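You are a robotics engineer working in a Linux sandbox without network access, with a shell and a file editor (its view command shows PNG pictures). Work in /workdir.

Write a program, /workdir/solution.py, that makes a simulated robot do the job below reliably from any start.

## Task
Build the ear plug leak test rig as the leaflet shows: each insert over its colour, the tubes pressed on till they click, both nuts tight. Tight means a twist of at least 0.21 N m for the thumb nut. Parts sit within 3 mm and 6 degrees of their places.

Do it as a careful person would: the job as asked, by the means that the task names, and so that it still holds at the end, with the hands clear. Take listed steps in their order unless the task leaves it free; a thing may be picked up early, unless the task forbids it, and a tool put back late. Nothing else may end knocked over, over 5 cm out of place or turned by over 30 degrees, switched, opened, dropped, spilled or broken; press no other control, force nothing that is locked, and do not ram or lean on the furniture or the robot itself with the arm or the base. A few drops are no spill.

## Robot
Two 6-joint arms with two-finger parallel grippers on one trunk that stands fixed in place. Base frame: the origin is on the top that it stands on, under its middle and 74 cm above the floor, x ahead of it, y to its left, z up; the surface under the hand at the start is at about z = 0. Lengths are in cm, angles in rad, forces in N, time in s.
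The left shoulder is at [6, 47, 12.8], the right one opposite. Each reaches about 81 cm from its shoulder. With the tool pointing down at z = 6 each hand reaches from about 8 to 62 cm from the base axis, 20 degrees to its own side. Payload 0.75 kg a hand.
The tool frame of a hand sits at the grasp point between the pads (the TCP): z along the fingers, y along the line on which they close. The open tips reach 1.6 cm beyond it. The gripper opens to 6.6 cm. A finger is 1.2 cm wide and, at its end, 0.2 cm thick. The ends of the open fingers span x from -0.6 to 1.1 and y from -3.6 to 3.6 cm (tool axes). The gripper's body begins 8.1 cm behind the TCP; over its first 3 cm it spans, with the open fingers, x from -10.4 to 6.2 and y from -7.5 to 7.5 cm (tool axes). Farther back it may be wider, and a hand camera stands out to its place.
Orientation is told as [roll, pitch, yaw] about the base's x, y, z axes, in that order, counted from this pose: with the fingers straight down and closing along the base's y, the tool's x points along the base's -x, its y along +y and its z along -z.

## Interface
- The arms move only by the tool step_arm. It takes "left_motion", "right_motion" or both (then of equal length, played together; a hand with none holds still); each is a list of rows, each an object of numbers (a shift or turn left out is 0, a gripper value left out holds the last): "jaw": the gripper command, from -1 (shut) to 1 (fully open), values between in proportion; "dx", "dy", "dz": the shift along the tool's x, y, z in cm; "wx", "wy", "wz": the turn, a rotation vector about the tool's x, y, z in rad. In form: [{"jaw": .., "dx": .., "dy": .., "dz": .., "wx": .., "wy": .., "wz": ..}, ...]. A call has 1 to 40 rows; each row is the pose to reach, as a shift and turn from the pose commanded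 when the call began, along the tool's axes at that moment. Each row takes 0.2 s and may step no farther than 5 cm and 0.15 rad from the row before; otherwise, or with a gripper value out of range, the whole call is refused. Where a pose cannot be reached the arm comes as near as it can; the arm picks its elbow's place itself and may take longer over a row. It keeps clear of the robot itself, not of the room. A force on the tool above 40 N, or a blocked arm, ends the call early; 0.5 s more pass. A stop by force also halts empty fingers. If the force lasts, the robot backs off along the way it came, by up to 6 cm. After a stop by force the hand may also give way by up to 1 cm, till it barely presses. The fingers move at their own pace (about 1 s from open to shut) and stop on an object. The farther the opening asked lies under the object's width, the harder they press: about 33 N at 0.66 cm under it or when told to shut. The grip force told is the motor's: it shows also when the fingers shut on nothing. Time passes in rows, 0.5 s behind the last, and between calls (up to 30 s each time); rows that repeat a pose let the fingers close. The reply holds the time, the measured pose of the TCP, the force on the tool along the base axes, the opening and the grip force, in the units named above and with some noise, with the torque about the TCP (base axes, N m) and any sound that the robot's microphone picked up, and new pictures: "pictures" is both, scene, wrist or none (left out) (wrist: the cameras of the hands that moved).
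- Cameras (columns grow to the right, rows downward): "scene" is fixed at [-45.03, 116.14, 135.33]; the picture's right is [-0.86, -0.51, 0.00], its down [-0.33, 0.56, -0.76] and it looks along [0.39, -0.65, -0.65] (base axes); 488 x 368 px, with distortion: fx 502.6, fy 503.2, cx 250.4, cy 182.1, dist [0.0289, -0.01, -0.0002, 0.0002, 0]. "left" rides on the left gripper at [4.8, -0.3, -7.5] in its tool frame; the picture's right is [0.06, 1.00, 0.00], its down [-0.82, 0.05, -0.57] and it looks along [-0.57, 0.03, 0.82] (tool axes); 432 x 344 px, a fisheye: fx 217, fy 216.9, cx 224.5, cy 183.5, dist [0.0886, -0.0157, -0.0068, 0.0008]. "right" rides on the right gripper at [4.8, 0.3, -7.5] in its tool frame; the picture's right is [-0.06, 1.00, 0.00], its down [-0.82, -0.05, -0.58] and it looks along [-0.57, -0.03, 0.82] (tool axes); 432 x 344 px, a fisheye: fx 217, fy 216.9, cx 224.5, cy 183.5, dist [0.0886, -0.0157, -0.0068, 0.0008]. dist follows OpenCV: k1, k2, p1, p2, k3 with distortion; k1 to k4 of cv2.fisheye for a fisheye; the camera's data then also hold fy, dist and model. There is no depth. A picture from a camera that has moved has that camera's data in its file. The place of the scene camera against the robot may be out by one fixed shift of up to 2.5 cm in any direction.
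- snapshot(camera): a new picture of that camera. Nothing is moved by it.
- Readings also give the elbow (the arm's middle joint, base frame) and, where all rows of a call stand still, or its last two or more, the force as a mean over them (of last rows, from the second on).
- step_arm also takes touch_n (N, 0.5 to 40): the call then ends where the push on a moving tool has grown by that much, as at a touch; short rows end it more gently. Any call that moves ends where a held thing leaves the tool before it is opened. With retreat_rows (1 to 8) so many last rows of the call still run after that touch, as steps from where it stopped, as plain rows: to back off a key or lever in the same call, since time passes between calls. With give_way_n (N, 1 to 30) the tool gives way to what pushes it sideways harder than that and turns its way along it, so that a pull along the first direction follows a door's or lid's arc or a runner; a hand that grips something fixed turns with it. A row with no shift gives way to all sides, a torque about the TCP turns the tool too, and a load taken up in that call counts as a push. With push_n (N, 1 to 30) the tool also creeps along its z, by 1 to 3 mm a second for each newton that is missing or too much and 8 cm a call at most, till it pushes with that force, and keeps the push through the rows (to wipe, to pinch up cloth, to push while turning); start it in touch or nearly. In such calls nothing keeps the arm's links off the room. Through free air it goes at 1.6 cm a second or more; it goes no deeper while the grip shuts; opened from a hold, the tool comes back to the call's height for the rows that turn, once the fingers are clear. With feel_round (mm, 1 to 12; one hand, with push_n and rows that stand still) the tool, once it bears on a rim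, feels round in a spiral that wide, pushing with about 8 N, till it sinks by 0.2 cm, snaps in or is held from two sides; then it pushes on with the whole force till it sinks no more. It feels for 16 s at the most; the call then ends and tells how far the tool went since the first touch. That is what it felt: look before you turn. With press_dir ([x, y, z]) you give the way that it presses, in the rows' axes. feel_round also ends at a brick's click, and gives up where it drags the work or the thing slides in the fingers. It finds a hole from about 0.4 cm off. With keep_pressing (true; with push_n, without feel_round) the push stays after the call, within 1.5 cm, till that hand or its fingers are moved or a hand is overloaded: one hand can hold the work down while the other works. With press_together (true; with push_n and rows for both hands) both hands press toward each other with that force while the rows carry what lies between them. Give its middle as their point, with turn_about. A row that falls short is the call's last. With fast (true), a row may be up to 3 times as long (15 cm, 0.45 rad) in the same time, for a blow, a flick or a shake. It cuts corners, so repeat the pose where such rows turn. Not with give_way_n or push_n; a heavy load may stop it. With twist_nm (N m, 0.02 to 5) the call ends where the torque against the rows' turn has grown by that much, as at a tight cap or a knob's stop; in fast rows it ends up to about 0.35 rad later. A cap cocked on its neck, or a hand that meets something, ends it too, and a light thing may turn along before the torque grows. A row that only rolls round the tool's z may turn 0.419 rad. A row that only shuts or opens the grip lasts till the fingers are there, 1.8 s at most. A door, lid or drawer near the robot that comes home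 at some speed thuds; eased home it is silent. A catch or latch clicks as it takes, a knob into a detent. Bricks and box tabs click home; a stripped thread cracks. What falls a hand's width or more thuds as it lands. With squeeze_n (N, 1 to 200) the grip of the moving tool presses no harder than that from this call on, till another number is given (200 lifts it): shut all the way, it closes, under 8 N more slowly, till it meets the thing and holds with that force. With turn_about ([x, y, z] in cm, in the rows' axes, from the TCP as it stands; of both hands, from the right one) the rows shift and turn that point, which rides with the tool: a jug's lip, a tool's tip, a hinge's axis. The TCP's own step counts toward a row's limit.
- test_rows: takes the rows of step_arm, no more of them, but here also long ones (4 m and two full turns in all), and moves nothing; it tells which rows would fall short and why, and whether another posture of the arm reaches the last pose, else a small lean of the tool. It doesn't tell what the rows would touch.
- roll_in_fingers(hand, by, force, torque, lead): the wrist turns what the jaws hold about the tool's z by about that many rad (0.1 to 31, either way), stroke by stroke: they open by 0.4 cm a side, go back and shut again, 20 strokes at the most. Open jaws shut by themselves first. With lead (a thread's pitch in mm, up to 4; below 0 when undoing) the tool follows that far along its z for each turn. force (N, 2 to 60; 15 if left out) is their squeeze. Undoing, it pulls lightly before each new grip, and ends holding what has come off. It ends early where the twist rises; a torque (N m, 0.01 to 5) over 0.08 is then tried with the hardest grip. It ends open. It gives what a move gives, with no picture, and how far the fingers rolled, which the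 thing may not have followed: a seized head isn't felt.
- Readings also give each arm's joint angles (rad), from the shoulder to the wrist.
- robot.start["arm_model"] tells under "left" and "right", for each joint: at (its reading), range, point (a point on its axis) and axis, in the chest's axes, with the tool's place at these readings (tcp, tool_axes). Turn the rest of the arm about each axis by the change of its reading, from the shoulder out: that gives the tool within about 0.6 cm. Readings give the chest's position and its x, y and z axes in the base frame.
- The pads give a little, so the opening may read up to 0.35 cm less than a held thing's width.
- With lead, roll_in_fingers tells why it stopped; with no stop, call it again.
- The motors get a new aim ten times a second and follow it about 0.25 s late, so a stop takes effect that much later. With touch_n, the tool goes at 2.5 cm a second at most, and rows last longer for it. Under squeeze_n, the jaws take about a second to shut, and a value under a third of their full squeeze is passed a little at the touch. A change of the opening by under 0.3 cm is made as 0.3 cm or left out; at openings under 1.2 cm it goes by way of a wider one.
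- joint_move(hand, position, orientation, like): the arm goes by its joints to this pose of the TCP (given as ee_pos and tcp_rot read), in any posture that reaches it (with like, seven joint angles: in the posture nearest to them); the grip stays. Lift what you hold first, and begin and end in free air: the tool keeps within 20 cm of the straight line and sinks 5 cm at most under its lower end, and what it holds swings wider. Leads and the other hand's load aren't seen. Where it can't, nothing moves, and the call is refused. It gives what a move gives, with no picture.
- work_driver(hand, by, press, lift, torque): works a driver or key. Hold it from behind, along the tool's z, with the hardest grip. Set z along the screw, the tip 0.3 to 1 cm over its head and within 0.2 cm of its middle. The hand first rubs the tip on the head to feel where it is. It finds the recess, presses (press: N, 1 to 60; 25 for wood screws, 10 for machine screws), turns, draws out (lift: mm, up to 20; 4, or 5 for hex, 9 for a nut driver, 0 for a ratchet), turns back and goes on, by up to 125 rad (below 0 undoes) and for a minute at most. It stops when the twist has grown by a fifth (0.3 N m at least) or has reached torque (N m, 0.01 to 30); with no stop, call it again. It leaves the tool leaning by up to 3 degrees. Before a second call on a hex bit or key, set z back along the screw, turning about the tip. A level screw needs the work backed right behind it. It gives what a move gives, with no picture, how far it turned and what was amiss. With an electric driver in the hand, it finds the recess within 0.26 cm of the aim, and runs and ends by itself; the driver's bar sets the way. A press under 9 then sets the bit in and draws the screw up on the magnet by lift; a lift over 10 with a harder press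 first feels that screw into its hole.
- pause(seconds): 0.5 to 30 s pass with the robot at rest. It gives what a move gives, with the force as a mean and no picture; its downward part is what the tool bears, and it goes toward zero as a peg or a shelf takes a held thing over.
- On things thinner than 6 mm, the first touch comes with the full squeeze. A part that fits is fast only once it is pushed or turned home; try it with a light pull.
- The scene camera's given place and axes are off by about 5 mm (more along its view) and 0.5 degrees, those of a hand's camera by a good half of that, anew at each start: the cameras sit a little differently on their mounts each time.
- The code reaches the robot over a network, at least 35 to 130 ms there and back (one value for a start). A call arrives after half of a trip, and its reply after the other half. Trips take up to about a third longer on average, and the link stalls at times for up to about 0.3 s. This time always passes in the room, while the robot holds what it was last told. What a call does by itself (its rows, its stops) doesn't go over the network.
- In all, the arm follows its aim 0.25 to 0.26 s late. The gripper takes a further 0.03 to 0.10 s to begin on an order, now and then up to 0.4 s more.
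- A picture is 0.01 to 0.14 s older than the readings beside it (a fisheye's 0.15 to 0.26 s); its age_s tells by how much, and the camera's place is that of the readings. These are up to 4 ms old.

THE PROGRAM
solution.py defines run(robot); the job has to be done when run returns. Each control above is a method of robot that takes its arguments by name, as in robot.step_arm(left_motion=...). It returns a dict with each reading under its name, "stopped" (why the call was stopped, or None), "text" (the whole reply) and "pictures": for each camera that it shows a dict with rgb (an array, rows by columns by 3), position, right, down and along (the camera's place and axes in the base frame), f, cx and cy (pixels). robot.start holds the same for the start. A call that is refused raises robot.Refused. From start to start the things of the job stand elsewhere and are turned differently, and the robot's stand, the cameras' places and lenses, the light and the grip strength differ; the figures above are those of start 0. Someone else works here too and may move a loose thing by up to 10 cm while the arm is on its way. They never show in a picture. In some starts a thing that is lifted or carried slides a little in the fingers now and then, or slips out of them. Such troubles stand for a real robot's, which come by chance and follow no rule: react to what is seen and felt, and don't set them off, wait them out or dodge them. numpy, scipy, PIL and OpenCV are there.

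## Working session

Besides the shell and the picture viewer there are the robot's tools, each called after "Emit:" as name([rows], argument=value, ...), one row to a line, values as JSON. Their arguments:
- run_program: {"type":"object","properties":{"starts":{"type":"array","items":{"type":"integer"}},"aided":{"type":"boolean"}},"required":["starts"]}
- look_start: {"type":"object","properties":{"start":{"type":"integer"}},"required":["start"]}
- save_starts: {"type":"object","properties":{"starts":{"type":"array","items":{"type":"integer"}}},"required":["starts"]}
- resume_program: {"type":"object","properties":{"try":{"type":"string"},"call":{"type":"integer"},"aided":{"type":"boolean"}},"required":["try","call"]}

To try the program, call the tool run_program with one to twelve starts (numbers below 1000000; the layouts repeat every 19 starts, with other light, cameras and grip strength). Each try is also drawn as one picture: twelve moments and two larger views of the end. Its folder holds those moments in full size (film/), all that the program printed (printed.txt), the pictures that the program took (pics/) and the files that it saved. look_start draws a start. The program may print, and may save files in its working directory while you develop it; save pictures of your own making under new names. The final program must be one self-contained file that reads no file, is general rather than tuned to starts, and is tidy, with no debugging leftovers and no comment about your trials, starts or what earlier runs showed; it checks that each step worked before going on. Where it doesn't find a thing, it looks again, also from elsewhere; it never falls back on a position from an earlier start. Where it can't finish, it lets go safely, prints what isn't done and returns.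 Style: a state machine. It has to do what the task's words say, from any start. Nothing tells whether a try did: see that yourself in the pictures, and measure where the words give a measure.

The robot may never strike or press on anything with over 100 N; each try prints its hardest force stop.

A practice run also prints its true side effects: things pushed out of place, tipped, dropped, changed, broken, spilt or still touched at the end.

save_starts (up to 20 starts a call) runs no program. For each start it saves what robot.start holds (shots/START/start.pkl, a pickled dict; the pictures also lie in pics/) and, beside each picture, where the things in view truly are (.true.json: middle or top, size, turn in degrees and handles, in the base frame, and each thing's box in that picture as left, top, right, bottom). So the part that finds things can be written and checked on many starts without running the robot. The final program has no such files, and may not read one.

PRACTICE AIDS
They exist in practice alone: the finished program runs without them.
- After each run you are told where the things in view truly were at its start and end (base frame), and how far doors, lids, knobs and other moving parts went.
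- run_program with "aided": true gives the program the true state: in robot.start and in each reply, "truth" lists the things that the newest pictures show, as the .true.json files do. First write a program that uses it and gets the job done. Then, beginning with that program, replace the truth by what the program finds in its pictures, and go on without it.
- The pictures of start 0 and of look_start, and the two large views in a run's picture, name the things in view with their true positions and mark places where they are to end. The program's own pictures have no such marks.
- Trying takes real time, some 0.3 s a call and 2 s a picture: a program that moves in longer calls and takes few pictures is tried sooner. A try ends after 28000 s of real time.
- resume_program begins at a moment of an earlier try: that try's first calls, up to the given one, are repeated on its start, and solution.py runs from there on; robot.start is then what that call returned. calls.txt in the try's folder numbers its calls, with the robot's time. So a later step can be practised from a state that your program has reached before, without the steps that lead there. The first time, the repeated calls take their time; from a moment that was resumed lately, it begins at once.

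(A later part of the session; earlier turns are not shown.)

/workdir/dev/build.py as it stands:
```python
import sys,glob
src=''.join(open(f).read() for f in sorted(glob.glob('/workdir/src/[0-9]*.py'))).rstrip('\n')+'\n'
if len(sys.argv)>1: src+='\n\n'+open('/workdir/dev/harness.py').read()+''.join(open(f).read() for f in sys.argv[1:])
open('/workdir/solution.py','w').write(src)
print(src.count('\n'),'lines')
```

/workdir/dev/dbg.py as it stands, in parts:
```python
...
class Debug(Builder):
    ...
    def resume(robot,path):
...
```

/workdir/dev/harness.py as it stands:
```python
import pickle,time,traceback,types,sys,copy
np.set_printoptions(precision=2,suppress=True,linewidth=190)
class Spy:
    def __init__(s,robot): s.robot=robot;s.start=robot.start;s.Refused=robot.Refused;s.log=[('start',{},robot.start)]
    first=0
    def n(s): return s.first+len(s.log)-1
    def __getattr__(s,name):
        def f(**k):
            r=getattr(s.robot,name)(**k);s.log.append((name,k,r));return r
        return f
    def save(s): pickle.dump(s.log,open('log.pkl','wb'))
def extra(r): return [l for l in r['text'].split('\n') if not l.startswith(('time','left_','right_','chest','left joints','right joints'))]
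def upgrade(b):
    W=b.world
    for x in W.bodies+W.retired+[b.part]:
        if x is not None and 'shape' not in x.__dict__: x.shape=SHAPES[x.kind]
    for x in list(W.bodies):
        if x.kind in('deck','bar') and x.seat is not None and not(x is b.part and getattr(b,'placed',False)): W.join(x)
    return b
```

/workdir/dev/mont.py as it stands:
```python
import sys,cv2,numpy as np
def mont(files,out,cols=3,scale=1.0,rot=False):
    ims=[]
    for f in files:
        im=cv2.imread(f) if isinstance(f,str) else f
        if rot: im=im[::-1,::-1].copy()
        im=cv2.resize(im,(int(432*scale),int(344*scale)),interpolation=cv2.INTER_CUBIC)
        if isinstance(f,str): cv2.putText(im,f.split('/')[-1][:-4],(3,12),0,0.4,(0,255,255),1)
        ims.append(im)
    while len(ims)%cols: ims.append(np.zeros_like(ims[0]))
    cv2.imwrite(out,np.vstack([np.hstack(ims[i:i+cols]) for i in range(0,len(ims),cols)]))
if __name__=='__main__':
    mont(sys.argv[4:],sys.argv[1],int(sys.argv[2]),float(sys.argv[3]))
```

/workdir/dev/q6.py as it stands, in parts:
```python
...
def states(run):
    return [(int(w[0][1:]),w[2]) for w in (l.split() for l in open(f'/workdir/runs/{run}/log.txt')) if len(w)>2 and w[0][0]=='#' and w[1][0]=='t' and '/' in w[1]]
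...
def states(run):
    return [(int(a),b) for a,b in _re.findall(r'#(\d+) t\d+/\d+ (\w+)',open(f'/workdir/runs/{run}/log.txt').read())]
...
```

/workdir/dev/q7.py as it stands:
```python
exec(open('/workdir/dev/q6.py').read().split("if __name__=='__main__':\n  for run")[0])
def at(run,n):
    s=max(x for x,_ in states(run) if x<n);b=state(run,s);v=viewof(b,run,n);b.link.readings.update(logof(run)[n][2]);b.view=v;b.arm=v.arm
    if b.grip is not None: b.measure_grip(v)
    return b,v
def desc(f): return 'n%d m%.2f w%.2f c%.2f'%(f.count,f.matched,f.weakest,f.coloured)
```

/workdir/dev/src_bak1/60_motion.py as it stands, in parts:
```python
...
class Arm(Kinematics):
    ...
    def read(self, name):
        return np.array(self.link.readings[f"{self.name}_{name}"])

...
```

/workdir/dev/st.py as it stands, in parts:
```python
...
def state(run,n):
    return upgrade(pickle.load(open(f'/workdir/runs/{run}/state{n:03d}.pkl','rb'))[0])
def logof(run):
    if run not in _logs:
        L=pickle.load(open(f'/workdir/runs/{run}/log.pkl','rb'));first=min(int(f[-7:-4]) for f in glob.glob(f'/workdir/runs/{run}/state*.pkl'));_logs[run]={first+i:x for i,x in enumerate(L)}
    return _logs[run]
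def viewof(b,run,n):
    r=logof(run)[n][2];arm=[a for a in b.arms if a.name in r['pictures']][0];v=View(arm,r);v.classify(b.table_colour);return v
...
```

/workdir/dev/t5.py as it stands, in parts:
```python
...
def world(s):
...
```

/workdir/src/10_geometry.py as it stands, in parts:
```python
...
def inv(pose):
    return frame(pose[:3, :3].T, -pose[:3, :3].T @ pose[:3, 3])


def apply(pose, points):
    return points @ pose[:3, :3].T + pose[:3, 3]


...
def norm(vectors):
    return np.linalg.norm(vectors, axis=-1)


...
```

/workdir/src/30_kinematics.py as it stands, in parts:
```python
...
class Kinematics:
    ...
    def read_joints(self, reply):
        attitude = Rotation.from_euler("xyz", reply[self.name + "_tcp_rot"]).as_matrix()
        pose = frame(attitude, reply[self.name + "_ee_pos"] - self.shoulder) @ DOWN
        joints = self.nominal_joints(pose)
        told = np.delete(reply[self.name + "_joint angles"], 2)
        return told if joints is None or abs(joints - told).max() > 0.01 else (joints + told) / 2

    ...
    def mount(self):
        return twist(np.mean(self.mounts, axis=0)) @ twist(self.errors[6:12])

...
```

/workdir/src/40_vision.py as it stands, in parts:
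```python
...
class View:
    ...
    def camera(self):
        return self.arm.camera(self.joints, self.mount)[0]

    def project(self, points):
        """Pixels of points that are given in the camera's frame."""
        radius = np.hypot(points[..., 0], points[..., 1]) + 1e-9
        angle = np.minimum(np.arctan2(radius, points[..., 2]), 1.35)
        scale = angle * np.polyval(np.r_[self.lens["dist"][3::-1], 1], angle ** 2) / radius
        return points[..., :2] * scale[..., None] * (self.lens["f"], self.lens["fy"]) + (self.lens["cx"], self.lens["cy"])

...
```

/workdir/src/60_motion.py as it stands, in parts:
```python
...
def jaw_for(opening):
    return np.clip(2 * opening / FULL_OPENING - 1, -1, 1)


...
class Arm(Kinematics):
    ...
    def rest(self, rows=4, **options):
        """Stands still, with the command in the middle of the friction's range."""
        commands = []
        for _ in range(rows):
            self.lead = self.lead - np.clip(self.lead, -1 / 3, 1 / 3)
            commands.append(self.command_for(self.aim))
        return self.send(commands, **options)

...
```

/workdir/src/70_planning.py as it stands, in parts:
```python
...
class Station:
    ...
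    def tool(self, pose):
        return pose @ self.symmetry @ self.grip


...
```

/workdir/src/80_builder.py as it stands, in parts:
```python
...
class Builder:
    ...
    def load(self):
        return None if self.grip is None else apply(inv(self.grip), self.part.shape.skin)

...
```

```bash
cd /workdir && awk '/^#2[0-7][0-9] /||f{print; f=1} /^#27[7-9]/{exit}' runs/047_start58/log.txt | cut -c1-190 | tail -70
```

```text
#203 t562/518 grasp fit the orange insert at x = 0.0
   #211 look t
#211 t581/531 carry fit the orange insert at x = 0.0
   #213 look Bin
#213 t590/538 arrive fit the orange insert at x = 0.0
   #215 look Bln miss [[0.9, 0.31, 4.88]] Fz -0.1
#215 t595/543 seat fit the orange insert at x = 0.0
   #223 look B miss [[0.18, -0.65, 0.66]] Fz -2.0
#224 t607/554 release fit the orange insert at x = 0.0
   #227 look Bln
#227 t614/558 plan fit the orange insert at x = 0.0
#227 t614/558 check fit the orange insert at x = 0.0
#227 t614/558 advance fit the orange insert at x = 0.0
#227 t614/558 plan fit the green insert at x = 5.2
#227 t614/558 choose fit the green insert at x = 5.2
    left [27.96 12.6   2.33] cost 1.0 3.1 tilt -25 h 5.5 3.5 
#227 t614/559 approach fit the green insert at x = 5.2
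   #231 look Bi
#231 t631/569 grasp fit the green insert at x = 5.2
   #239 look B grip d [-0.2  0.9  0.3 -0.1  1.4  1. ]
#239 t649/580 carry fit the green insert at x = 5.2
   #241 look Bln
#241 t656/586 arrive fit the green insert at x = 5.2
   #243 look Blbtn miss [[0.45, 0.52, 3.44]] Fz -2.9
#243 t661/590 seat fit the green insert at x = 5.2
   #254 look Blbt miss [[0.23, 1.1, 0.48]] Fz -2.2
#255 t676/603 release fit the green insert at x = 5.2
   #257 step_arm  heard: thud, thud
   #258 look Blbtn
#258 t682/609 plan fit the green insert at x = 5.2
#258 t682/609 check fit the green insert at x = 5.2
   #261 look Bl
   #264 look B
   #268 look Blbt
   #271 look Blbt
SETBACK Setback (fit the green insert at x = 5.2): the part is not in its place
#271 t723/635 recover fit the green insert at x = 5.2
   #273 look Blbi
#273 t727/638 plan fit the green insert at x = 5.2
#273 t727/638 choose fit the green insert at x = 5.2
    left [36.32 -8.78  9.01] cost 1.7 3.1 tilt -25 h 5.5 3.5 
#273 t727/639 approach fit the green insert at x = 5.2
   #277 look Bbt
SETBACK Setback (fit the green insert at x = 5.2): the part is not where it was
#277 t743/649 recover fit the green insert at x = 5.2
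```

```bash
cd /workdir && awk '/^#4[12][0-9] /||f{print; f=1} /^#54[0-9]/{exit}' runs/047_start50/log.txt | cut -c1-190 | head -90
```

```text
#411 t949/888 release fit the bar at x = 0.0
   #414 look ln
#414 t956/893 plan fit the bar at x = 0.0
#414 t956/893 check fit the bar at x = 0.0
#414 t956/894 advance fit the bar at x = 0.0
#414 t956/894 plan fit the nut at x = -9.8
#414 t956/894 choose fit the nut at x = -9.8
    left [8.29 7.04 0.83] cost 1.2 0.9 tilt -0 h 5.5 2.25 
#414 t956/896 approach fit the nut at x = -9.8
   #418 look Bn
#418 t974/906 grasp fit the nut at x = -9.8
   #426 look B
#426 t994/919 carry fit the nut at x = -9.8
   #427 step_arm stopped in row 14 (left hand): the held thing left the tool; the commanded pose is now the measured one heard: thud stopped in row 14 (left hand): the held thing left the to
SETBACK Setback (fit the nut at x = -9.8): the arm has stopped (stopped in row 14 (left hand): the held thing left the tool; the commanded pose is now the measured one)
#427 t998/922 recover fit the nut at x = -9.8
   #431 look Bn
#431 t1005/927 plan fit the nut at x = -9.8
#431 t1005/927 search fit the nut at x = -9.8
#431 t1005/927 plan fit the nut at x = -9.8
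#431 t1005/927 choose fit the nut at x = -9.8
    left [12.24  8.86  0.83] cost 0.5 0.9 tilt -0 h 5.5 2.25 
#431 t1005/930 approach fit the nut at x = -9.8
   #434 look Bn
#434 t1015/936 grasp fit the nut at x = -9.8
   #442 look B grip d [ 0.2 -0.1 -0.1  1.1  1.9 -5.1]
#442 t1035/948 carry fit the nut at x = -9.8
   #444 look Bl miss [[1.63, -2.28, 5.73]] Fz 1.9
#444 t1041/955 arrive fit the nut at x = -9.8
   #446 look Bl miss [[1.31, 0.28, 2.04]] Fz -2.2
#446 t1046/960 seat fit the nut at x = -9.8
   #454 look Bl miss [[-0.09, 0.05, 0.75]] Fz -1.8
   #456 look Bl miss [[0.95, -0.99, -0.07]] Fz -1.0
#458 t1062/982 release fit the nut at x = -9.8
   #461 look Bl
#461 t1068/986 plan fit the nut at x = -9.8
#461 t1068/986 check fit the nut at x = -9.8
#461 t1068/987 run_down fit the nut at x = -9.8
   #465 look Bln
SETBACK Setback (fit the nut at x = -9.8): the fingers did not close on the nut
#474 t1093/1004 recover fit the nut at x = -9.8
   #476 look Bln base d -0.3 -0.2 0.1
#476 t1096/1007 plan fit the nut at x = -9.8
#476 t1096/1007 check fit the nut at x = -9.8
   #479 look Bln base d -0.5 -0.0 0.1
   #482 look Bln base d -0.5 0.3 0.1
#482 t1111/1017 run_down fit the nut at x = -9.8
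   #486 look Bln
SETBACK Setback (fit the nut at x = -9.8): the fingers did not close on the nut
#491 t1134/1030 recover fit the nut at x = -9.8
   #493 look Bln
#493 t1138/1032 plan fit the nut at x = -9.8
#493 t1138/1032 check fit the nut at x = -9.8
   #496 look Bln
   #499 look Bln
#499 t1153/1042 run_down fit the nut at x = -9.8
   #503 look Bln
SETBACK Setback (fit the nut at x = -9.8): the fingers did not close on the nut
#508 t1176/1055 recover fit the nut at x = -9.8
   #510 look Bln
#510 t1179/1058 plan fit the nut at x = -9.8
#510 t1179/1058 check fit the nut at x = -9.8
   #513 look Bln
   #516 look Bln
#516 t1194/1069 run_down fit the nut at x = -9.8
   #520 look Bln
SETBACK Setback (fit the nut at x = -9.8): the fingers did not close on the nut
#526 t1219/1084 recover fit the nut at x = -9.8
   #528 look Bln
#528 t1222/1086 plan fit the nut at x = -9.8
#528 t1222/1086 check fit the nut at x = -9.8
   #531 look Bln
   #534 look Bln
#534 t1237/1100 run_down fit the nut at x = -9.8
   #538 look Bln
-0.03    #545 look Bln
0.03    #552 look Bln
0.02    #557 look Bln
0.04    #565 look Bln
-0.01    #571 look Bln
0.02    #581 look Bln
0.03 #590 t1352/1245 advance fit the nut at x = -9.8
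#590 t1352/1245 plan fit the nut at x = 9.8
#590 t1352/1245 choose fit the nut at x = 9.8
    left [20.35 31.3   0.83] cost 1.4 2.0 tilt -17 h 5.5 2.25 
#590 t1352/1247 approach fit the nut at x = 9.8
   #593 look n
#593 t1362/1254 grasp fit the nut at x = 9.8
   #601 look B grip d [0.1 0.  0.1 0.4 1.5 0.4]
#601 t1380/1267 carry fit the nut at x = 9.8
```

```bash
cd /workdir && python dev/mont.py dev/m.png 3 0.65 runs/047_start58/v227.jpg runs/047_start58/v243.jpg runs/047_start58/v254.jpg runs/047_start58/v258.jpg runs/047_start58/v261.jpg runs/047_start58/v264.jpg; cat > dev/q9.py <<'E'
exec(open('/workdir/dev/q7.py').read())
run,a,z=sys.argv[1],int(sys.argv[2]),int(sys.argv[3])
b=state(run,max(x for x,_ in states(run) if x<=a));L=logof(run)
for n in range(a,z+1):
    name,k,r=L[n];arm=b.arm;j=arm.read_joints(r);T=arm.tool(j)
    rows=k.get(arm.name+'_motion',[])
    print(n,name[:5],len(rows),'t%.1f'%r['time'],apply(inv(b.world.base.pose),T[:3,3]).round(2),r[arm.name+'_force'],r[arm.name+'_gripper_width'],r[arm.name+'_grasp_force'],re.findall('heard:.*',r['text']))
E
python dev/q9.py 047_start58 243 258
```

```text
243 step_ 5 t661.2 [ 4.8   0.03 12.03] [-4.0, 7.2, -2.9] 3.65 32.9 []
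244 step_ 9 t664.0 [ 4.77  0.01 10.45] [2.8, -5.2, 0.4] 3.65 33.1 []
245 joint 0 t664.9 [4.77 0.03 9.52] [2.1, -1.5, 2.1] 3.65 32.2 []
246 joint 0 t665.8 [4.79 0.16 9.87] [-0.1, 0.9, -3.0] 3.65 32.6 []
247 joint 0 t666.6 [4.87 0.01 9.88] [1.6, -2.9, 0.5] 3.65 32.8 []
248 joint 0 t667.5 [ 4.82 -0.19  9.58] [5.0, -6.7, 2.2] 3.65 32.8 []
249 joint 0 t668.3 [ 4.82 -0.01  9.75] [1.1, -1.8, -3.2] 3.65 32.9 []
250 joint 0 t669.2 [ 4.84 -0.04  9.48] [4.2, -7.2, 1.1] 3.65 33.8 []
251 joint 0 t670.0 [ 4.88 -0.02  9.64] [-3.4, 5.6, -3.1] 3.65 32.8 []
252 joint 0 t670.9 [4.85 0.   9.1 ] [-0.1, 0.5, 1.8] 3.65 32.9 []
253 joint 0 t671.8 [ 4.82 -0.04  9.11] [6.6, -9.4, -0.7] 3.65 33.5 []
254 step_ 5 t673.5 [4.78 0.   9.08] [-2.4, 2.9, -2.2] 3.65 32.6 []
255 step_ 6 t675.6 [ 4.83 -0.02  8.63] [-4.2, 6.2, 3.9] 3.65 33.3 []
256 step_ 6 t677.5 [ 4.76 -0.01  8.54] [0.7, 0.0, -0.7] 5.34 0.1 []
257 step_ 11 t680.3 [ 4.78  0.14 12.29] [-3.5, 4.1, -3.0] 5.34 0.1 ['heard: thud, thud']
258 step_ 5 t681.9 [ 4.89  0.12 12.36] [4.0, -6.4, 2.9] 5.34 0.1 []
```

View /workdir/dev/m.png

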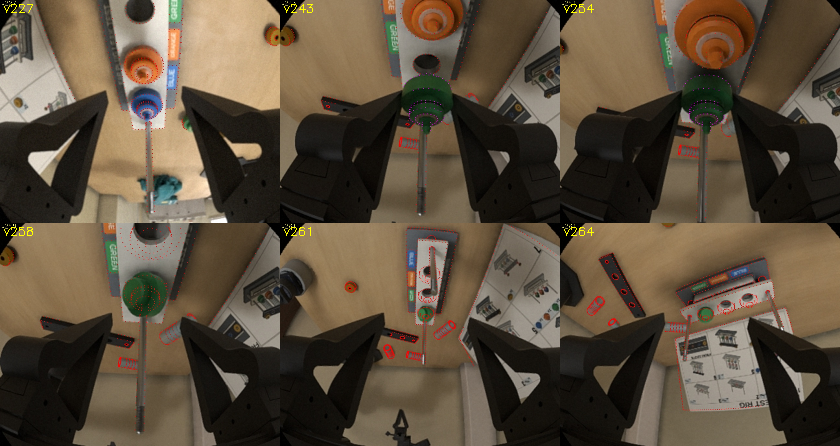

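```bash
cd /workdir && python dev/mont.py dev/m.png 2 1 runs/047_start58/v254.jpg runs/047_start58/v258.jpg;  python dev/q9.py 047_start58 215 227; ls runs/047_start58/film | head -20
```

```text
215 step_ 5 t594.8 [ 0.08  0.12 13.56] [1.3, 3.1, -0.1] 3.65 33.0 []
216 step_ 11 t598.0 [ 0.1   0.13 10.31] [2.1, 2.7, 2.4] 3.65 32.6 []
217 joint 0 t598.9 [0.15 0.11 9.97] [1.8, 0.7, 2.5] 3.65 33.7 []
218 joint 0 t599.7 [0.12 0.05 9.8 ] [-1.6, -2.0, -2.5] 3.65 33.1 []
219 joint 0 t600.6 [0.06 0.03 9.68] [4.0, 5.4, 1.9] 3.65 33.1 []
220 joint 0 t601.4 [0.17 0.03 9.45] [-1.3, -1.5, 0.6] 3.65 32.5 []
221 joint 0 t602.3 [0.19 0.07 9.26] [2.4, 1.8, 1.0] 3.65 33.0 []
222 joint 0 t603.1 [0.17 0.09 9.26] [4.3, 4.5, 0.5] 3.65 32.6 []
223 step_ 5 t604.8 [0.2  0.06 9.31] [-4.2, -5.2, -2.0] 3.65 32.9 []
224 step_ 7 t607.1 [0.13 0.15 8.72] [1.0, 2.2, 6.7] 3.65 33.4 []
225 step_ 6 t608.9 [0.19 0.1  8.65] [-1.7, -1.1, -1.4] 5.44 0.0 []
226 step_ 13 t612.2 [ 0.28 -0.03 13.63] [-0.9, -1.0, -3.9] 5.44 0.1 []
227 step_ 5 t613.8 [ 0.21  0.03 13.97] [-1.0, -2.0, -0.8] 5.44 0.1 []
00_0s.png
01_53s.png
02_100s.png
03_181s.png
04_301s.png
05_481s.png
06_785s.png
07_975s.png
08_1217s.png
09_1505s.png
10_1857s.png
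11_2229s.png
```

View /workdir/dev/m.png

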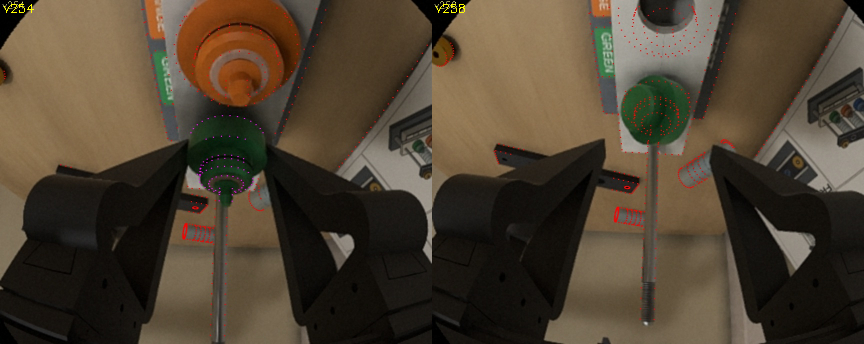

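```bash
cd /workdir && ls runs/047_start58/state25* && sed -n 253,260p runs/047_start58/calls.txt | cut -c1-200 && cat > dev/x1.py <<'E'
def run(robot):
    b,st=Debug.resume(robot,'/workdir/runs/047_start58/state255.pkl');a=b.arm
    L=pickle.load(open('/workdir/runs/047_start58/log.pkl','rb'))
    def snap(tag):
        r=robot.snapshot(camera='left');cv2.imwrite('s_%s.png'%tag,r['pictures']['left']['rgb'][...,::-1]);print(tag,r['time'],re.findall('heard.*',r['text']))
    name,k,_=L[256];r=getattr(robot,name)(**k,pictures='wrist');cv2.imwrite('s_a.png',r['pictures']['left']['rgb'][...,::-1]);print(r['text'][:400])
    snap('b')
    name,k,_=L[257];r=getattr(robot,name)(**k,pictures='wrist');cv2.imwrite('s_c.png',r['pictures']['left']['rgb'][...,::-1]);print(r['text'][:400])
    snap('d')
E
python dev/build.py dev/dbg.py dev/x1.py
```

```text
runs/047_start58/state255.pkl
runs/047_start58/state258.pkl
253 671.8 s joint_move
254 673.5 s step_arm
255 675.6 s step_arm
256 677.5 s step_arm
257 680.3 s step_arm
258 681.9 s step_arm
259 687.0 s step_arm
260 688.4 s step_arm
2090 lines
```

Emit:
resume_program(try="047_start58", call=255)

```text
start 58: the program crashed; ended at 679 s after 2 calls; force stops 0; side effects: none; picture: runs/048_start58/film.png
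truly, at the start (base frame, cm): leak rig base middle [36.8, -4.9, 9.5], turned -90.0 degrees; drip tray middle [18.8, -11.3, 1.3], turned -71.0 degrees; deck plate middle [40.7, 20.8, 0.5], turned 86.0 degrees; canal insert middle [18.7, 4.0, 2.2], turned 42.0 degrees; canal insert middle [45.2, -39.1, 2.2], turned 29.0 degrees; canal insert middle [27.9, 12.6, 2.2], turned 75.0 degrees; clamp bar middle [23.8, -27.9, 0.6], turned -22.0 degrees; water tube middle [21.2, -41.9, 1.5], turned 3.0 degrees; water tube middle [43.9, -23.6, 1.5], turned -32.0 degrees; water tube middle [33.4, -45.3, 1.5], turned -111.0 degrees; thumb nut middle [45.9, -8.2, 0.8], turned -51.0 degrees; thumb nut middle [18.8, 19.7, 0.8], turned 36.0 degrees; leak rig leaflet middle [60.4, -9.0, 13.3], turned -90.0 degrees
truly, at the end (base frame, cm): leak rig base middle [36.7, -3.6, 9.5], turned -91.0 degrees; drip tray middle [36.8, -3.5, 2.9], turned -90.0 degrees; deck plate middle [36.7, -3.6, 6.1], turned 89.0 degrees; canal insert middle [55.2, 29.1, 2.2], turned 85.0 degrees; canal insert middle [37.1, -4.0, 8.3], turned -143.0 degrees; canal insert middle [34.7, -10.4, 8.5], turned -27.0 degrees; clamp bar middle [23.8, -27.9, 0.6], turned -22.0 degrees; water tube middle [21.2, -41.9, 1.5], turned 3.0 degrees; water tube middle [43.9, -23.6, 1.5], turned -32.0 degrees; water tube middle [33.4, -45.3, 1.5], turned -111.0 degrees; thumb nut middle [16.0, -6.2, 0.8], turned -141.0 degrees; thumb nut middle [18.8, 19.7, 0.8], turned 36.0 degrees; leak rig leaflet middle [60.4, -9.0, 13.3], turned -90.0 degrees
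time: 678.6
left_ee_pos: [36.73, -8.33, 8.84]
left_tcp_rot: [-0.024, -0.475, -1.572]
left_force: [0.3, -1.0, -1.0]
left_mean force: [-1.25, 1.65, -1.09]
left_torque: [0.02, -0.04, -0.02]
left_gripper_width: 5.34
left_grasp_force: 0.0
left_joint angles: [0.977, 0.812, 0.0, 0.843, 0.311, 1.119, -0.688]
left_elbow: [20.5, 25.61, 29.09]
right_ee_pos: [29.45, -43.97, 28.1]
right_tcp_rot: [0.012, 0.008,
Traceback (most recent call last):
  File "solution.py", line 2088, in run
    snap('b')
    ~~~~^^^^^
  File "solution.py", line 2086, in snap
    r=robot.snapshot(camera='left');cv2.imwrite('s_%s.png'%tag,r['pictures']['left']['rgb'][...,::-1]);print(tag,r['time'],re.findall('heard.*',r['text']))
                                                                                                                 ~^^^^^^^^
KeyError: 'time'
```

```bash
cd /workdir && cat > dev/x1.py <<'E'
def run(robot):
    b,st=Debug.resume(robot,'/workdir/runs/047_start58/state255.pkl');a=b.arm
    def snap(tag):
        r=b.link.readings;cv2.imwrite('s_%s.png'%tag,r['pictures']['left']['rgb'][...,::-1]);print(tag,r['time'],apply(inv(b.world.base.pose),a.tool(a.joints)[:3,3]).round(2),r['left_force'],r['left_gripper_width'],r['left_grasp_force'],re.findall('heard.*',r['text']))
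    a.aim=a.joints
    a.rest(5,picture=True);snap('0')
    for i,w in enumerate((3.8,4.1,4.4,4.7,5.0,5.4)):
        a.rest(5,picture=True,jaw=jaw_for(w));snap(str(i+1))
E
python dev/build.py dev/dbg.py dev/x1.py
```

```text
2089 lines
```

Emit:
resume_program(try="047_start58", call=255)

```text
start 58: the program ran to its end; ended at 688 s after 7 calls; force stops 0; side effects: none; picture: runs/049_start58/film.png
truly, at the start (base frame, cm): leak rig base middle [36.8, -4.9, 9.5], turned -90.0 degrees; drip tray middle [18.8, -11.3, 1.3], turned -71.0 degrees; deck plate middle [40.7, 20.8, 0.5], turned 86.0 degrees; canal insert middle [18.7, 4.0, 2.2], turned 42.0 degrees; canal insert middle [45.2, -39.1, 2.2], turned 29.0 degrees; canal insert middle [27.9, 12.6, 2.2], turned 75.0 degrees; clamp bar middle [23.8, -27.9, 0.6], turned -22.0 degrees; water tube middle [21.2, -41.9, 1.5], turned 3.0 degrees; water tube middle [43.9, -23.6, 1.5], turned -32.0 degrees; water tube middle [33.4, -45.3, 1.5], turned -111.0 degrees; thumb nut middle [45.9, -8.2, 0.8], turned -51.0 degrees; thumb nut middle [18.8, 19.7, 0.8], turned 36.0 degrees; leak rig leaflet middle [60.4, -9.0, 13.3], turned -90.0 degrees
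truly, at the end (base frame, cm): leak rig base middle [36.7, -3.6, 9.5], turned -91.0 degrees; drip tray middle [36.8, -3.5, 2.9], turned -90.0 degrees; deck plate middle [36.7, -3.6, 6.1], turned 89.0 degrees; canal insert middle [36.7, 1.6, 7.8], turned 57.0 degrees; canal insert middle [36.7, -3.5, 7.8], turned 115.0 degrees; canal insert middle [36.7, -8.8, 7.8], turned 16.0 degrees; clamp bar middle [23.8, -27.9, 0.6], turned -22.0 degrees; water tube middle [21.2, -41.9, 1.5], turned 3.0 degrees; water tube middle [43.9, -23.6, 1.5], turned -32.0 degrees; water tube middle [33.4, -45.3, 1.5], turned -111.0 degrees; thumb nut middle [16.0, -6.2, 0.8], turned -141.0 degrees; thumb nut middle [18.8, 19.7, 0.8], turned 36.0 degrees; leak rig leaflet middle [60.4, -9.0, 13.3], turned -90.0 degrees
0 678.3 [ 4.89 -0.04  8.62] [-2.4, 2.7, -2.5] 3.65 33.1 []
1 679.9 [4.83 0.   8.62] [-3.2, 4.4, -2.1] 3.86 0.0 []
2 681.6 [4.84 0.01 8.67] [-1.7, 2.9, -0.9] 4.14 0.1 []
3 683.2 [4.86 0.01 8.68] [-2.2, 3.2, -1.4] 4.45 0.2 []
4 684.9 [4.86 0.01 8.68] [2.7, -4.6, 0.6] 4.75 0.0 []
5 686.5 [4.85 0.02 8.69] [-2.6, 3.3, -1.7] 5.06 0.0 []
6 688.2 [4.86 0.03 8.68] [5.4, -6.8, 1.8] 5.34 0.1 []
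```

```bash
cd /workdir && R=runs/047_start50; python dev/mont.py dev/m.png 4 1 $R/v434.jpg $R/v442.jpg $R/v456.jpg $R/v461.jpg $R/v465.jpg $R/v476.jpg $R/v538.jpg $R/v581.jpg; python dev/q9.py 047_start50 434 442;  python dev/q9.py 047_start50 456 474; awk '/^#601 /||f{print; f=1}' $R/log.txt | cut -c1-250 | head -75
```

```text
434 step_ 5 t1015.0 [ -7.12 -15.61   7.64] [0.2, -0.4, 0.3] 6.61 0.0 []
435 step_ 4 t1016.7 [ -7.13 -15.58   7.56] [0.0, -1.3, 2.8] 4.48 0.1 []
436 step_ 13 t1019.9 [ -6.99 -15.45   5.17] [-0.1, -1.7, 2.9] 4.48 0.1 []
437 step_ 12 t1022.8 [ -7.02 -15.71   3.13] [0.1, 0.1, 2.4] 4.48 0.1 []
438 step_ 10 t1025.4 [ -7.24 -15.57   2.46] [-0.6, -2.4, 1.9] 4.48 0.0 []
439 step_ 9 t1027.8 [ -7.07 -15.5    2.07] [-0.8, 4.5, 1.9] 4.48 0.0 []
440 step_ 8 t1030.0 [ -7.1  -15.44   2.1 ] [0.5, 0.6, -0.9] 2.77 33.5 []
441 step_ 12 t1033.0 [ -7.22 -15.6    7.47] [-1.0, 0.2, -3.7] 2.77 33.3 []
442 step_ 5 t1034.6 [ -7.15 -15.56   7.52] [-0.6, 0.7, -2.4] 2.77 33.1 []
456 step_ 5 t1058.1 [-9.82 -0.06 20.25] [2.0, -3.1, -1.0] 2.77 33.3 []
457 step_ 6 t1060.3 [-9.87 -0.08 20.35] [0.1, 0.0, -3.9] 2.77 33.0 []
458 step_ 7 t1062.3 [-9.88 -0.07 20.47] [5.6, -7.6, 1.0] 2.77 32.9 []
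459 step_ 6 t1064.1 [-9.89 -0.06 20.49] [-0.4, -0.4, 0.0] 4.48 0.1 []
460 step_ 9 t1066.5 [-9.93 -0.12 22.49] [-3.0, 5.8, -2.2] 4.48 0.1 []
461 step_ 5 t1068.1 [-9.94 -0.18 22.56] [-0.3, 0.6, -0.4] 4.48 0.1 []
462 step_ 6 t1071.5 [-9.84  0.03 22.86] [-1.1, 2.0, -1.2] 4.48 0.0 []
463 step_ 3 t1072.6 [-9.79  0.1  22.87] [2.4, -2.9, 1.8] 4.48 0.0 []
464 step_ 7 t1074.6 [-9.83  0.06 22.87] [-1.4, 1.4, -1.7] 4.48 0.1 []
465 step_ 5 t1076.2 [-9.85  0.06 22.88] [-0.2, 1.6, -2.5] 4.48 0.1 []
466 step_ 14 t1080.0 [-9.81  0.04 19.82] [0.4, -0.3, 3.1] 4.48 0.1 []
467 joint 0 t1080.8 [-9.93  0.02 19.81] [-0.3, 1.5, -1.8] 4.48 0.0 []
468 joint 0 t1081.6 [-9.9  -0.03 19.82] [-0.3, 1.3, -1.1] 4.48 0.1 []
469 joint 0 t1082.4 [-9.9  -0.03 19.82] [-1.0, 0.4, -1.1] 4.48 0.1 []
470 joint 0 t1083.2 [-9.76 -0.   19.84] [2.0, -3.9, 2.3] 4.48 0.1 []
471 joint 0 t1084.0 [-9.86 -0.02 19.83] [-1.2, 1.0, -2.6] 4.48 0.0 []
472 step_ 6 t1087.8 [-9.87 -0.02 19.84] [0.5, -2.2, 0.9] 1.71 9.8 []
473 step_ 6 t1089.9 [-9.87 -0.03 19.84] [1.9, -0.9, 0.9] 4.48 0.0 []
474 step_ 12 t1092.9 [-9.95 -0.   22.88] [-1.9, 4.7, -2.3] 4.48 0.0 []
#601 t1380/1267 carry fit the nut at x = 9.8
   #603 look B base d -0.6 3.8 -0.5
#603 t1388/1275 arrive fit the nut at x = 9.8
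   #605 look Bl miss [[0.82, -0.43, 2.03]] Fz 2.2
#605 t1394/1281 seat fit the nut at x = 9.8
   #617 look Bl miss [[0.21, -0.88, 0.52]] Fz 4.0
   #619 look Bl miss [[0.23, -1.2, 0.5]] Fz -0.4
#621 t1414/1323 release fit the nut at x = 9.8
   #624 look Bl
#624 t1420/1328 plan fit the nut at x = 9.8
#624 t1420/1328 check fit the nut at x = 9.8
#624 t1420/1329 run_down fit the nut at x = 9.8
   #629 look B base d -0.2 -0.3 0.1
0.05    #638 look B base d -0.1 -0.3 0.0
0.04    #648 look B
0.06    #657 look B
0.03    #667 look B
0.01    #675 look B
0.05    #682 look B
0.03 #687 t1552/1484 advance fit the nut at x = 9.8
#687 t1552/1484 plan tighten the nut at x = 9.8
#687 t1552/1484 tighten tighten the nut at x = 9.8
   #692 look B
0.08 0.06 0.06 0.05 0.04 0.05 0.05 0.04 0.03 0.05 0.07 0.08 0.08 0.06 0.06 0.10 0.06 0.07 0.07 0.06 0.06 0.06 0.05 0.08 0.07 0.06 0.01 0.04 0.02 0.05 0.06 0.07 0.07 0.08 0.05 0.07 0.04 0.08 0.11 0.04 0.00 0.06 0.06 0.08 0.06 0.04 0.06 0.06 0.08 0.07 
0.08 0.10 0.04 0.07 0.10 0.06 0.05 0.08 0.09 0.06 0.10 0.06 0.04 0.07 0.06 0.07 0.06 0.06 0.04 0.07 0.11 0.03 0.04 0.06 0.09 0.11 0.02 0.05 0.07 0.11 0.06 0.05 0.08 0.05 0.08 0.03 0.07 0.07 0.08 0.02 0.08 0.04 0.05 0.10 0.09 0.06 0.04 0.05 0.05 0.06 
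0.06 0.11 0.13 #857 t1747/1922 advance tighten the nut at x = 9.8
#857 t1747/1922 plan tighten the nut at x = -9.8
#857 t1747/1922 tighten tighten the nut at x = -9.8
   #863 look Bl base d -1.1 0.1 0.3
SETBACK Setback (tighten the nut at x = -9.8): the fingers did not close on the nut
#871 t1783/1944 recover tighten the nut at x = -9.8
   #873 look Bl base d -1.0 0.2 0.4
#873 t1787/1947 plan tighten the nut at x = -9.8
#873 t1787/1947 tighten tighten the nut at x = -9.8
   #878 look Bl base d 0.2 -1.1 -0.5
SETBACK Setback (tighten the nut at x = -9.8): the fingers did not close on the nut
#883 t1814/1964 recover tighten the nut at x = -9.8
   #885 look Bl base d -1.5 -0.1 0.7
#885 t1817/1967 plan tighten the nut at x = -9.8
#885 t1817/1967 tighten tighten the nut at x = -9.8
   #890 look Bl base d -0.3 -0.4 0.2
SETBACK Setback (tighten the nut at x = -9.8): the fingers did not close on the nut
#894 t1844/1985 recover tighten the nut at x = -9.8
   #896 look Bl base d -0.5 0.0 0.2
#896 t1847/1987 plan tighten the nut at x = -9.8
#896 t1847/1987 tighten tighten the nut at x = -9.8
   #901 look Bl base d 0.7 -0.7 -0.6
SETBACK Setback (tighten the nut at x = -9.8): the fingers did not close on the nut
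#908 t1876/2006 recover tighten the nut at x = -9.8
   #910 look l
#910 t1879/2009 plan tighten the nut at x = -9.8
#910 t1879/2009 tighten tighten the nut at x = -9.8
   #915 look Bl base d -0.7 0.6 0.4
SETBACK Setback (tighten the nut at x = -9.8): the fingers did not close on the nut
#924 t1909/2029 recover tighten the nut at x = -9.8
   #926 look Bl base d -0.3 0.4 0.2
#926 t1913/2031 plan tighten the nut at x = -9.8
#926 t1913/2031 tighten tighten the nut at x = -9.8
   #931 look Bl
SETBACK Setback (tighten the nut at x = -9.8): the fingers did not close on the nut
#936 t1940/2048 recover tighten the nut at x = -9.8
   #938 look Bl
#938 t1943/2050 plan tighten the nut at x = -9.8
#938 t1943/2050 tighten tighten the nut at x = -9.8
   #943 look Bl
SETBACK Setback (tighten the nut at x = -9.8): the fingers did not close on the nut
#947 t1969/2067 recover tighten the nut at x = -9.8
   #949 look Bl
#949 t1972/2069 plan tighten the nut at x = -9.8
#949 t1972/2069 tighten tighten the nut at x = -9.8
   #954 look Bl
SETBACK Setback (tighten the nut at x = -9.8): the fingers did not close on the nut
#959 t2000/2086 recover tighten the nut at x = -9.8
   #961 look Bl
#961 t2003/2089 plan tighten the nut at x = -9.8
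```

View /workdir/dev/m.png

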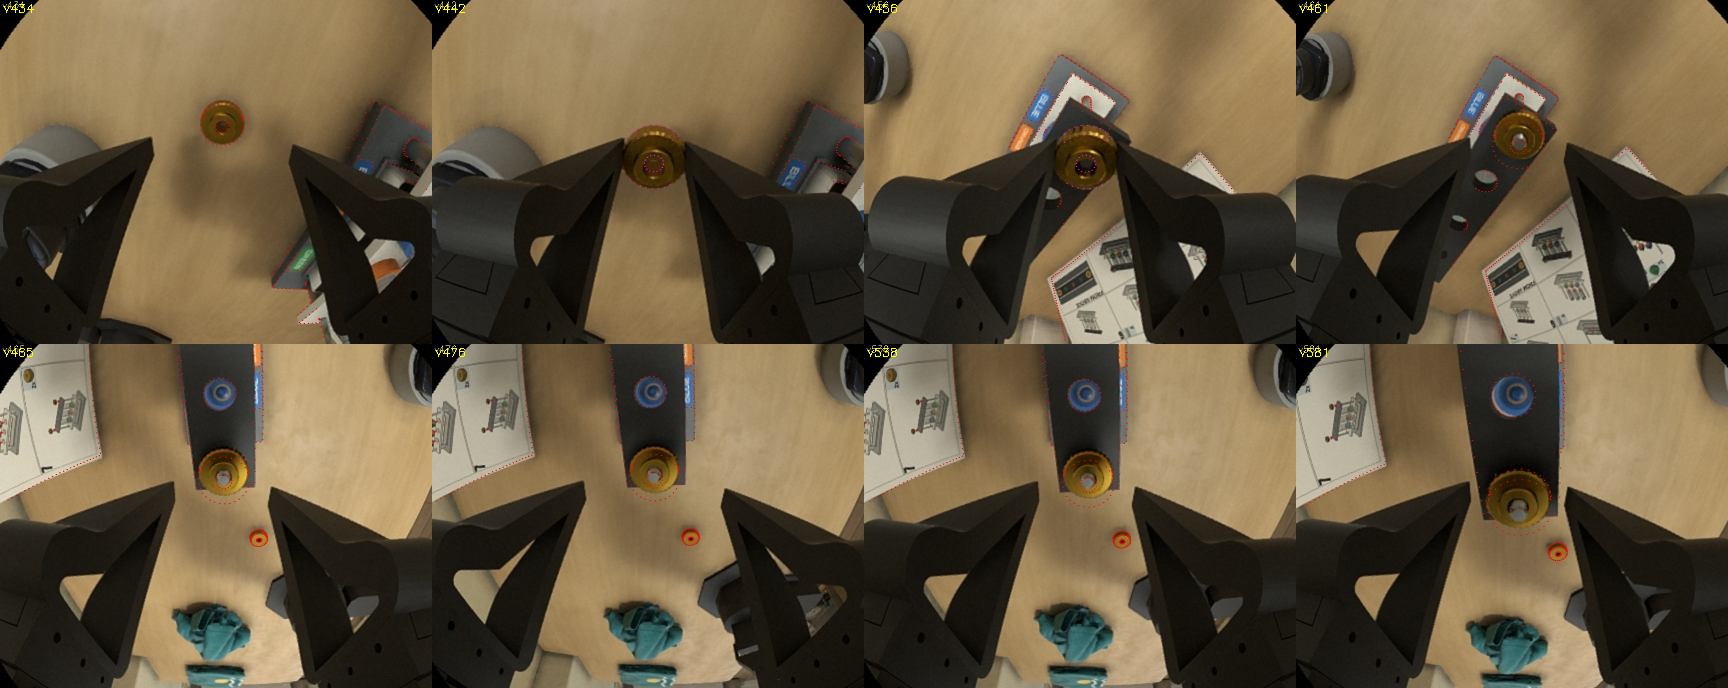

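```bash
cd /workdir && for s in 49 51 54 56 59; do echo == $s; grep -n -A12 "^SETBACK" runs/047_start$s/log.txt | cut -d- -f2- | grep -v "plan fit\|choose fit" | sed 's/fit the //; s/ at x = [-0-9.]*//' | cut -c1-130 | head -24; done
```

```text
== 49
28:SETBACK Setback (deck): the fingers did not close on the part
#80 t236/247 recover deck
   #83 look Bt
#83 t243/252 search deck
#83 t243/253 look_ahead deck
    left [33.39 20.8   0.5 ] cost 0.7 1.7 tilt -14 h 5.5 15.9 
#83 t243/257 approach deck
   #86 look Blid
#86 t255/263 grasp deck
   #94 look Bli grip d [ 0.2  0.   0.1 -0.   0.9  0.5]
== 51
192:SETBACK Setback (bar): the arm has stopped (stopped in row 13 (right hand): the held thing left the tool; the commanded pose i
#412 t1011/924 recover bar
   #416 look Blnn
#416 t1019/929 search bar
#416 t1019/930 look_ahead bar
    right [20.37  0.12  0.6 ] cost 0.6 1.1 tilt -7 h 5.5 5.699999999999999 
#416 t1019/933 approach bar
   #419 look b
#419 t1030/939 grasp bar
   #427 look B grip d [ 0.  -0.  -0.4 -0.3 -0.9  0.5]
== 54
187:SETBACK Setback (bar): the arm has stopped (stopped in row 12 (right hand): the held thing left the tool; the commanded pose i
#393 t947/843 recover bar
   #397 look 
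#397 t955/848 search bar
   #400 look 
#400 t966/857 look_ahead bar
    right [ 35.92 -28.9    0.6 ] cost 0.7 1.1 tilt -14 h 5.5 5.699999999999999 
#400 t966/858 approach bar
   #403 look b
#403 t978/865 grasp bar
== 56
47:SETBACK Setback (deck): the arm has stopped (stopped in row 9 (left hand): the held thing left the tool; the commanded pose is 
#107 t306/284 recover deck
   #112 look Bii
#112 t314/289 search deck
   #115 look Bii
#115 t322/296 look_ahead deck
    right [21.69  8.32  0.5 ] cost 0.7 1.7 tilt -14 h 5.5 15.9 
#115 t322/301 approach deck
   #119 look nnd
#119 t344/313 grasp deck
-
223:SETBACK Setback (bar): the arm has stopped (stopped in row 12 (right hand): the held thing left the tool; the commanded pose i
#454 t1072/937 recover bar
   #458 look Bl
#458 t1080/942 search bar
#458 t1080/943 look_ahead bar
    right [ 35.19 -25.37   0.6 ] cost 1.0 1.0 tilt -0 h 10.0 5.699999999999999 
#458 t1080/945 approach bar
   #461 look Blb
#461 t1089/950 grasp bar
   #469 look B grip d [-0.2 -0.2  0.1 -0.4 -0.   0.8]
== 59
34:SETBACK Setback (deck): the arm has stopped (stopped in row 9 (left hand): the held thing left the tool; the commanded pose is 
#90 t268/263 recover deck
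   #95 look Bl
#95 t277/268 search deck
   #98 look Bltin
#98 t287/277 look_ahead deck
    left [30.   19.85  0.5 ] cost 1.0 1.5 tilt -20 h 5.5 15.9 
#98 t287/281 approach deck
   #101 look Blnd
#101 t301/288 grasp deck
-
185:SETBACK Setback (tube): the part has slid in the fingers, or its place has moved
#378 t936/838 recover tube
   #379 look Bln
#379 t939/843 reroute tube
    right [37.32 -2.5   1.55] cost 4.0 0.7 tilt 68 h 8.5 5.5 [  8.3  -17.53]
#379 t939/844 carry tube
#379 t939/844 arrive tube
   #381 look Bb grip d [-1.1 -0.5 -0.1  0.3 -1.2 -0.1] miss [[0.6, -1.47, 5.59]] Fz -1.8
#381 t950/854 seat tube
#387 t965/866 release tube
   #390 look Bbt
```

```bash
cd /workdir && python dev/q9.py 047_start56 100 107 | cut -c1-120; sed -n 38,46p runs/047_start56/log.txt | cut -c1-150; echo; sed -n 176,184p runs/047_start59/log.txt | cut -c1-150; echo; cat runs/04[567]*/log.txt | grep -o "grip d \[[^]]*\]" | tr -d '[]' | awk '{m=0;for(i=3;i<=8;i++){v=$i<0?-$i:$i;if(v>m)m=v}; if(m>4)print}' | head -50; python dev/mont.py dev/m.png 4 1 runs/047_start56/v10[0-9].jpg runs/047_start56/v112.jpg runs/047_start51/v416.jpg runs/047_start56/v458.jpg runs/047_start54/v397.jpg runs/047_start59/v095.jpg runs/047_start59/v378.jpg
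```

```text
100 step_ 9 t286.6 [-23.63  -1.45   2.33] [1.1, -2.3, 2.9] 6.6 0.0 []
101 step_ 3 t287.8 [-23.69  -1.49   1.8 ] [-0.3, 0.3, 1.6] 6.6 0.0 []
102 step_ 8 t290.0 [-23.73  -1.5    1.76] [-1.2, 1.5, -3.6] 4.92 32.7 []
103 step_ 12 t293.0 [-23.65  -1.54   7.18] [-0.6, 0.7, -5.7] 4.92 32.5 []
104 step_ 5 t294.6 [-23.54  -1.39   7.15] [3.6, -4.8, -0.4] 4.92 32.5 []
105 step_ 31 t301.6 [-17.22 -11.07   7.1 ] [-2.2, 5.4, -0.4] 4.92 33.4 []
106 step_ 5 t303.2 [-17.21 -11.07   7.14] [0.0, 2.4, -2.5] 4.92 32.6 []
107 step_ 9 t305.5 [-17.19 -11.07   6.34] [0.9, -1.4, 2.2] 1.64 0.0 []
#92 t255/254 approach fit the deck at x = 0.0
   #96 look Bdn
#96 t276/265 grasp fit the deck at x = 0.0
   #104 look Bn grip d [-0.  -0.2 -0.2  0.7  1.7  0.7]
#104 t295/276 carry fit the deck at x = 0.0
#104 t295/276 arrive fit the deck at x = 0.0
   #106 look Bi miss [[0.41, 0.84, 5.49], [0.57, 0.84, 5.48]] Fz -2.5
#106 t303/283 seat fit the deck at x = 0.0
   #107 step_arm stopped in row 9 (left hand): the held thing left the tool; the commanded pose is now the measured one stopped in row 9 (left hand): 

#366 t900/809 look_ahead fit the tube at x = 5.2
#366 t900/811 choose fit the tube at x = 5.2
    right [37.31 -2.5   1.55] cost 4.0 0.6 tilt 68 h 8.5 5.5 [ 14. -10.]
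#366 t900/813 approach fit the tube at x = 5.2
   #369 look Btn
#369 t912/819 grasp fit the tube at x = 5.2
   #378 look Bln grip d [ -1.7  -0.3   0.1   0.8  -1.8 -19.7]
#378 t936/838 carry fit the tube at x = 5.2
#378 t936/838 arrive fit the tube at x = 5.2

grip d -0.1  0.3 -0.1 -4.4 -0.2  0.4
grip d  0.8 -9.9  0.1 13.3  1.   1.6
grip d -1.   1.6 -0.  -5.5 -1.4  0.6
grip d -0.5 -9.6 -0.   2.4 -0.   0.8
grip d  0.3  3.2  0.4 -0.9  0.1 -4.8
grip d  0.7 16.6  1.8 -5.2  0.6  3.8
grip d   0.  -15.6  -1.3   5.9   0.3  -2.1
grip d -1.  34.4  0.2  2.2 -0.3 10.2
grip d  -1.9  22.5  -0.7 -29.4  -1.6 -14.5
grip d -0.  14.3  0.1 -9.5  0.8  3.9
grip d  0.3  0.7 -0.2 -0.4  0.1 -4.4
grip d  0.1 -4.9  0.   1.3  0.   0.8
grip d  0.2 -0.1 -0.1  1.1  1.9 -5.1
grip d 0.  0.7 0.1 1.4 0.7 6. 
grip d  0.1  0.4 -0.1 -0.2  0.  -5. 
grip d  0.2  0.2  0.2  0.1  0.  -5.6
grip d  0.3 -0.2  0.  -0.3  1.2 -4.1
grip d -0.2 -0.5  0.   0.2 -0.1 -5.5
grip d  -1.7  -0.3   0.1   0.8  -1.8 -19.7
```

View /workdir/dev/m.png

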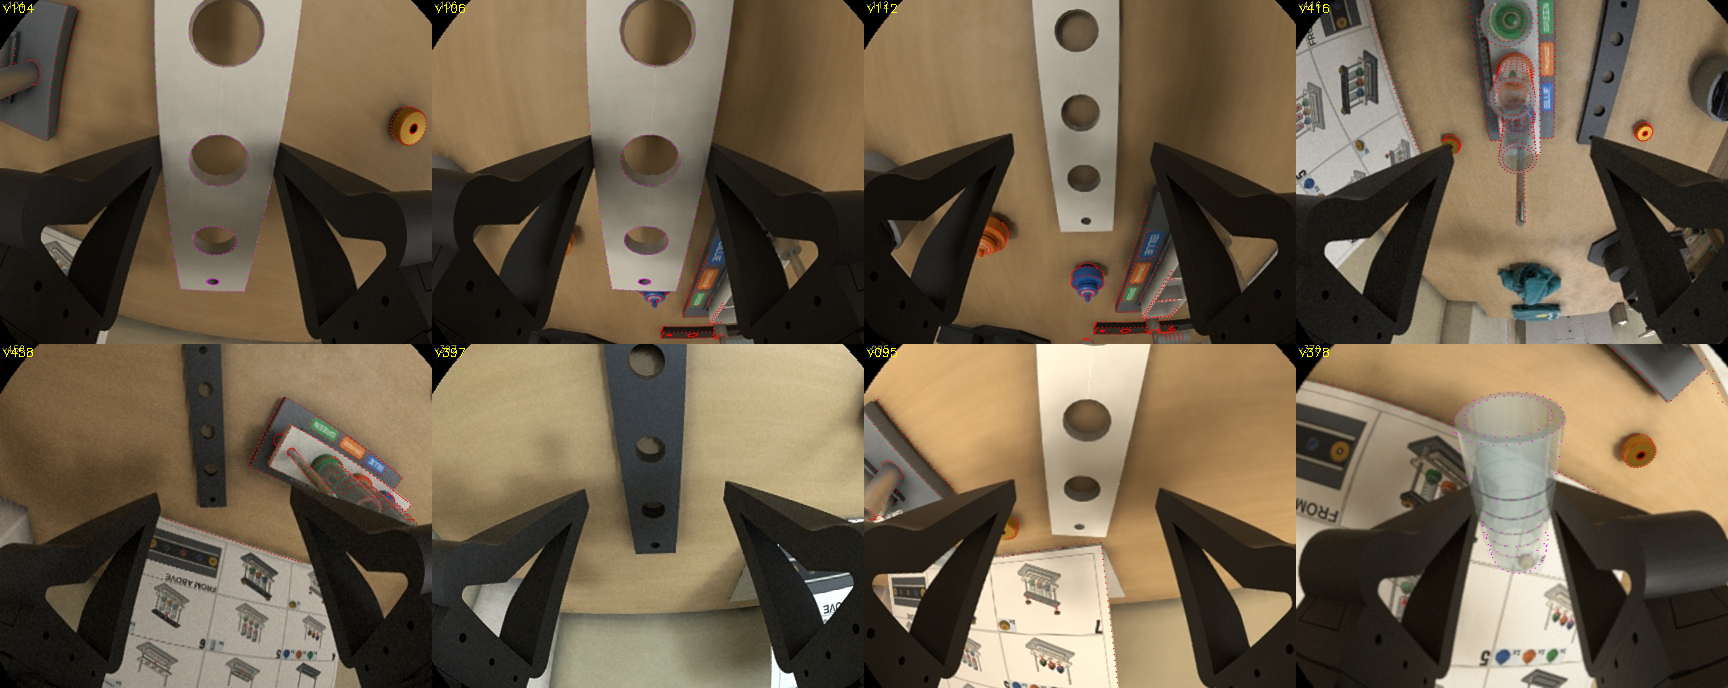

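```bash
cd /workdir && cat > dev/x2.py <<'E'
exec(open('/workdir/dev/q7.py').read())
run='047_start50';L=logof(run);tiles=[]
b=state(run,461)
for n in (434,442,456,461,479,482,581,873):
    v=viewof(b,run,n);C=inv(v.camera())
    if n==434: c=apply(C,np.array([12.24,8.86,0.8]))
    elif n in(442,456): c=apply(inv(v.arm.mount()),np.array([0.1,0,1.3]))
    else: c=apply(C@b.world.base.pose,np.array([-9.8,0,18.6]))
    u=v.project(c).astype(int);r=int(2.3*217/norm(c))
    im=cv2.getRectSubPix(v.lens['rgb'][...,::-1].copy(),(2*r,2*r),tuple(u.astype(float)));im=cv2.resize((255*(im/255.)**0.6).astype(np.uint8),(330,330),interpolation=cv2.INTER_CUBIC);tiles.append(im)
cv2.imwrite('dev/m.png',np.vstack([np.hstack(tiles[:4]),np.hstack(tiles[4:])]))
E
python dev/x2.py
```

```text
(no output)
```

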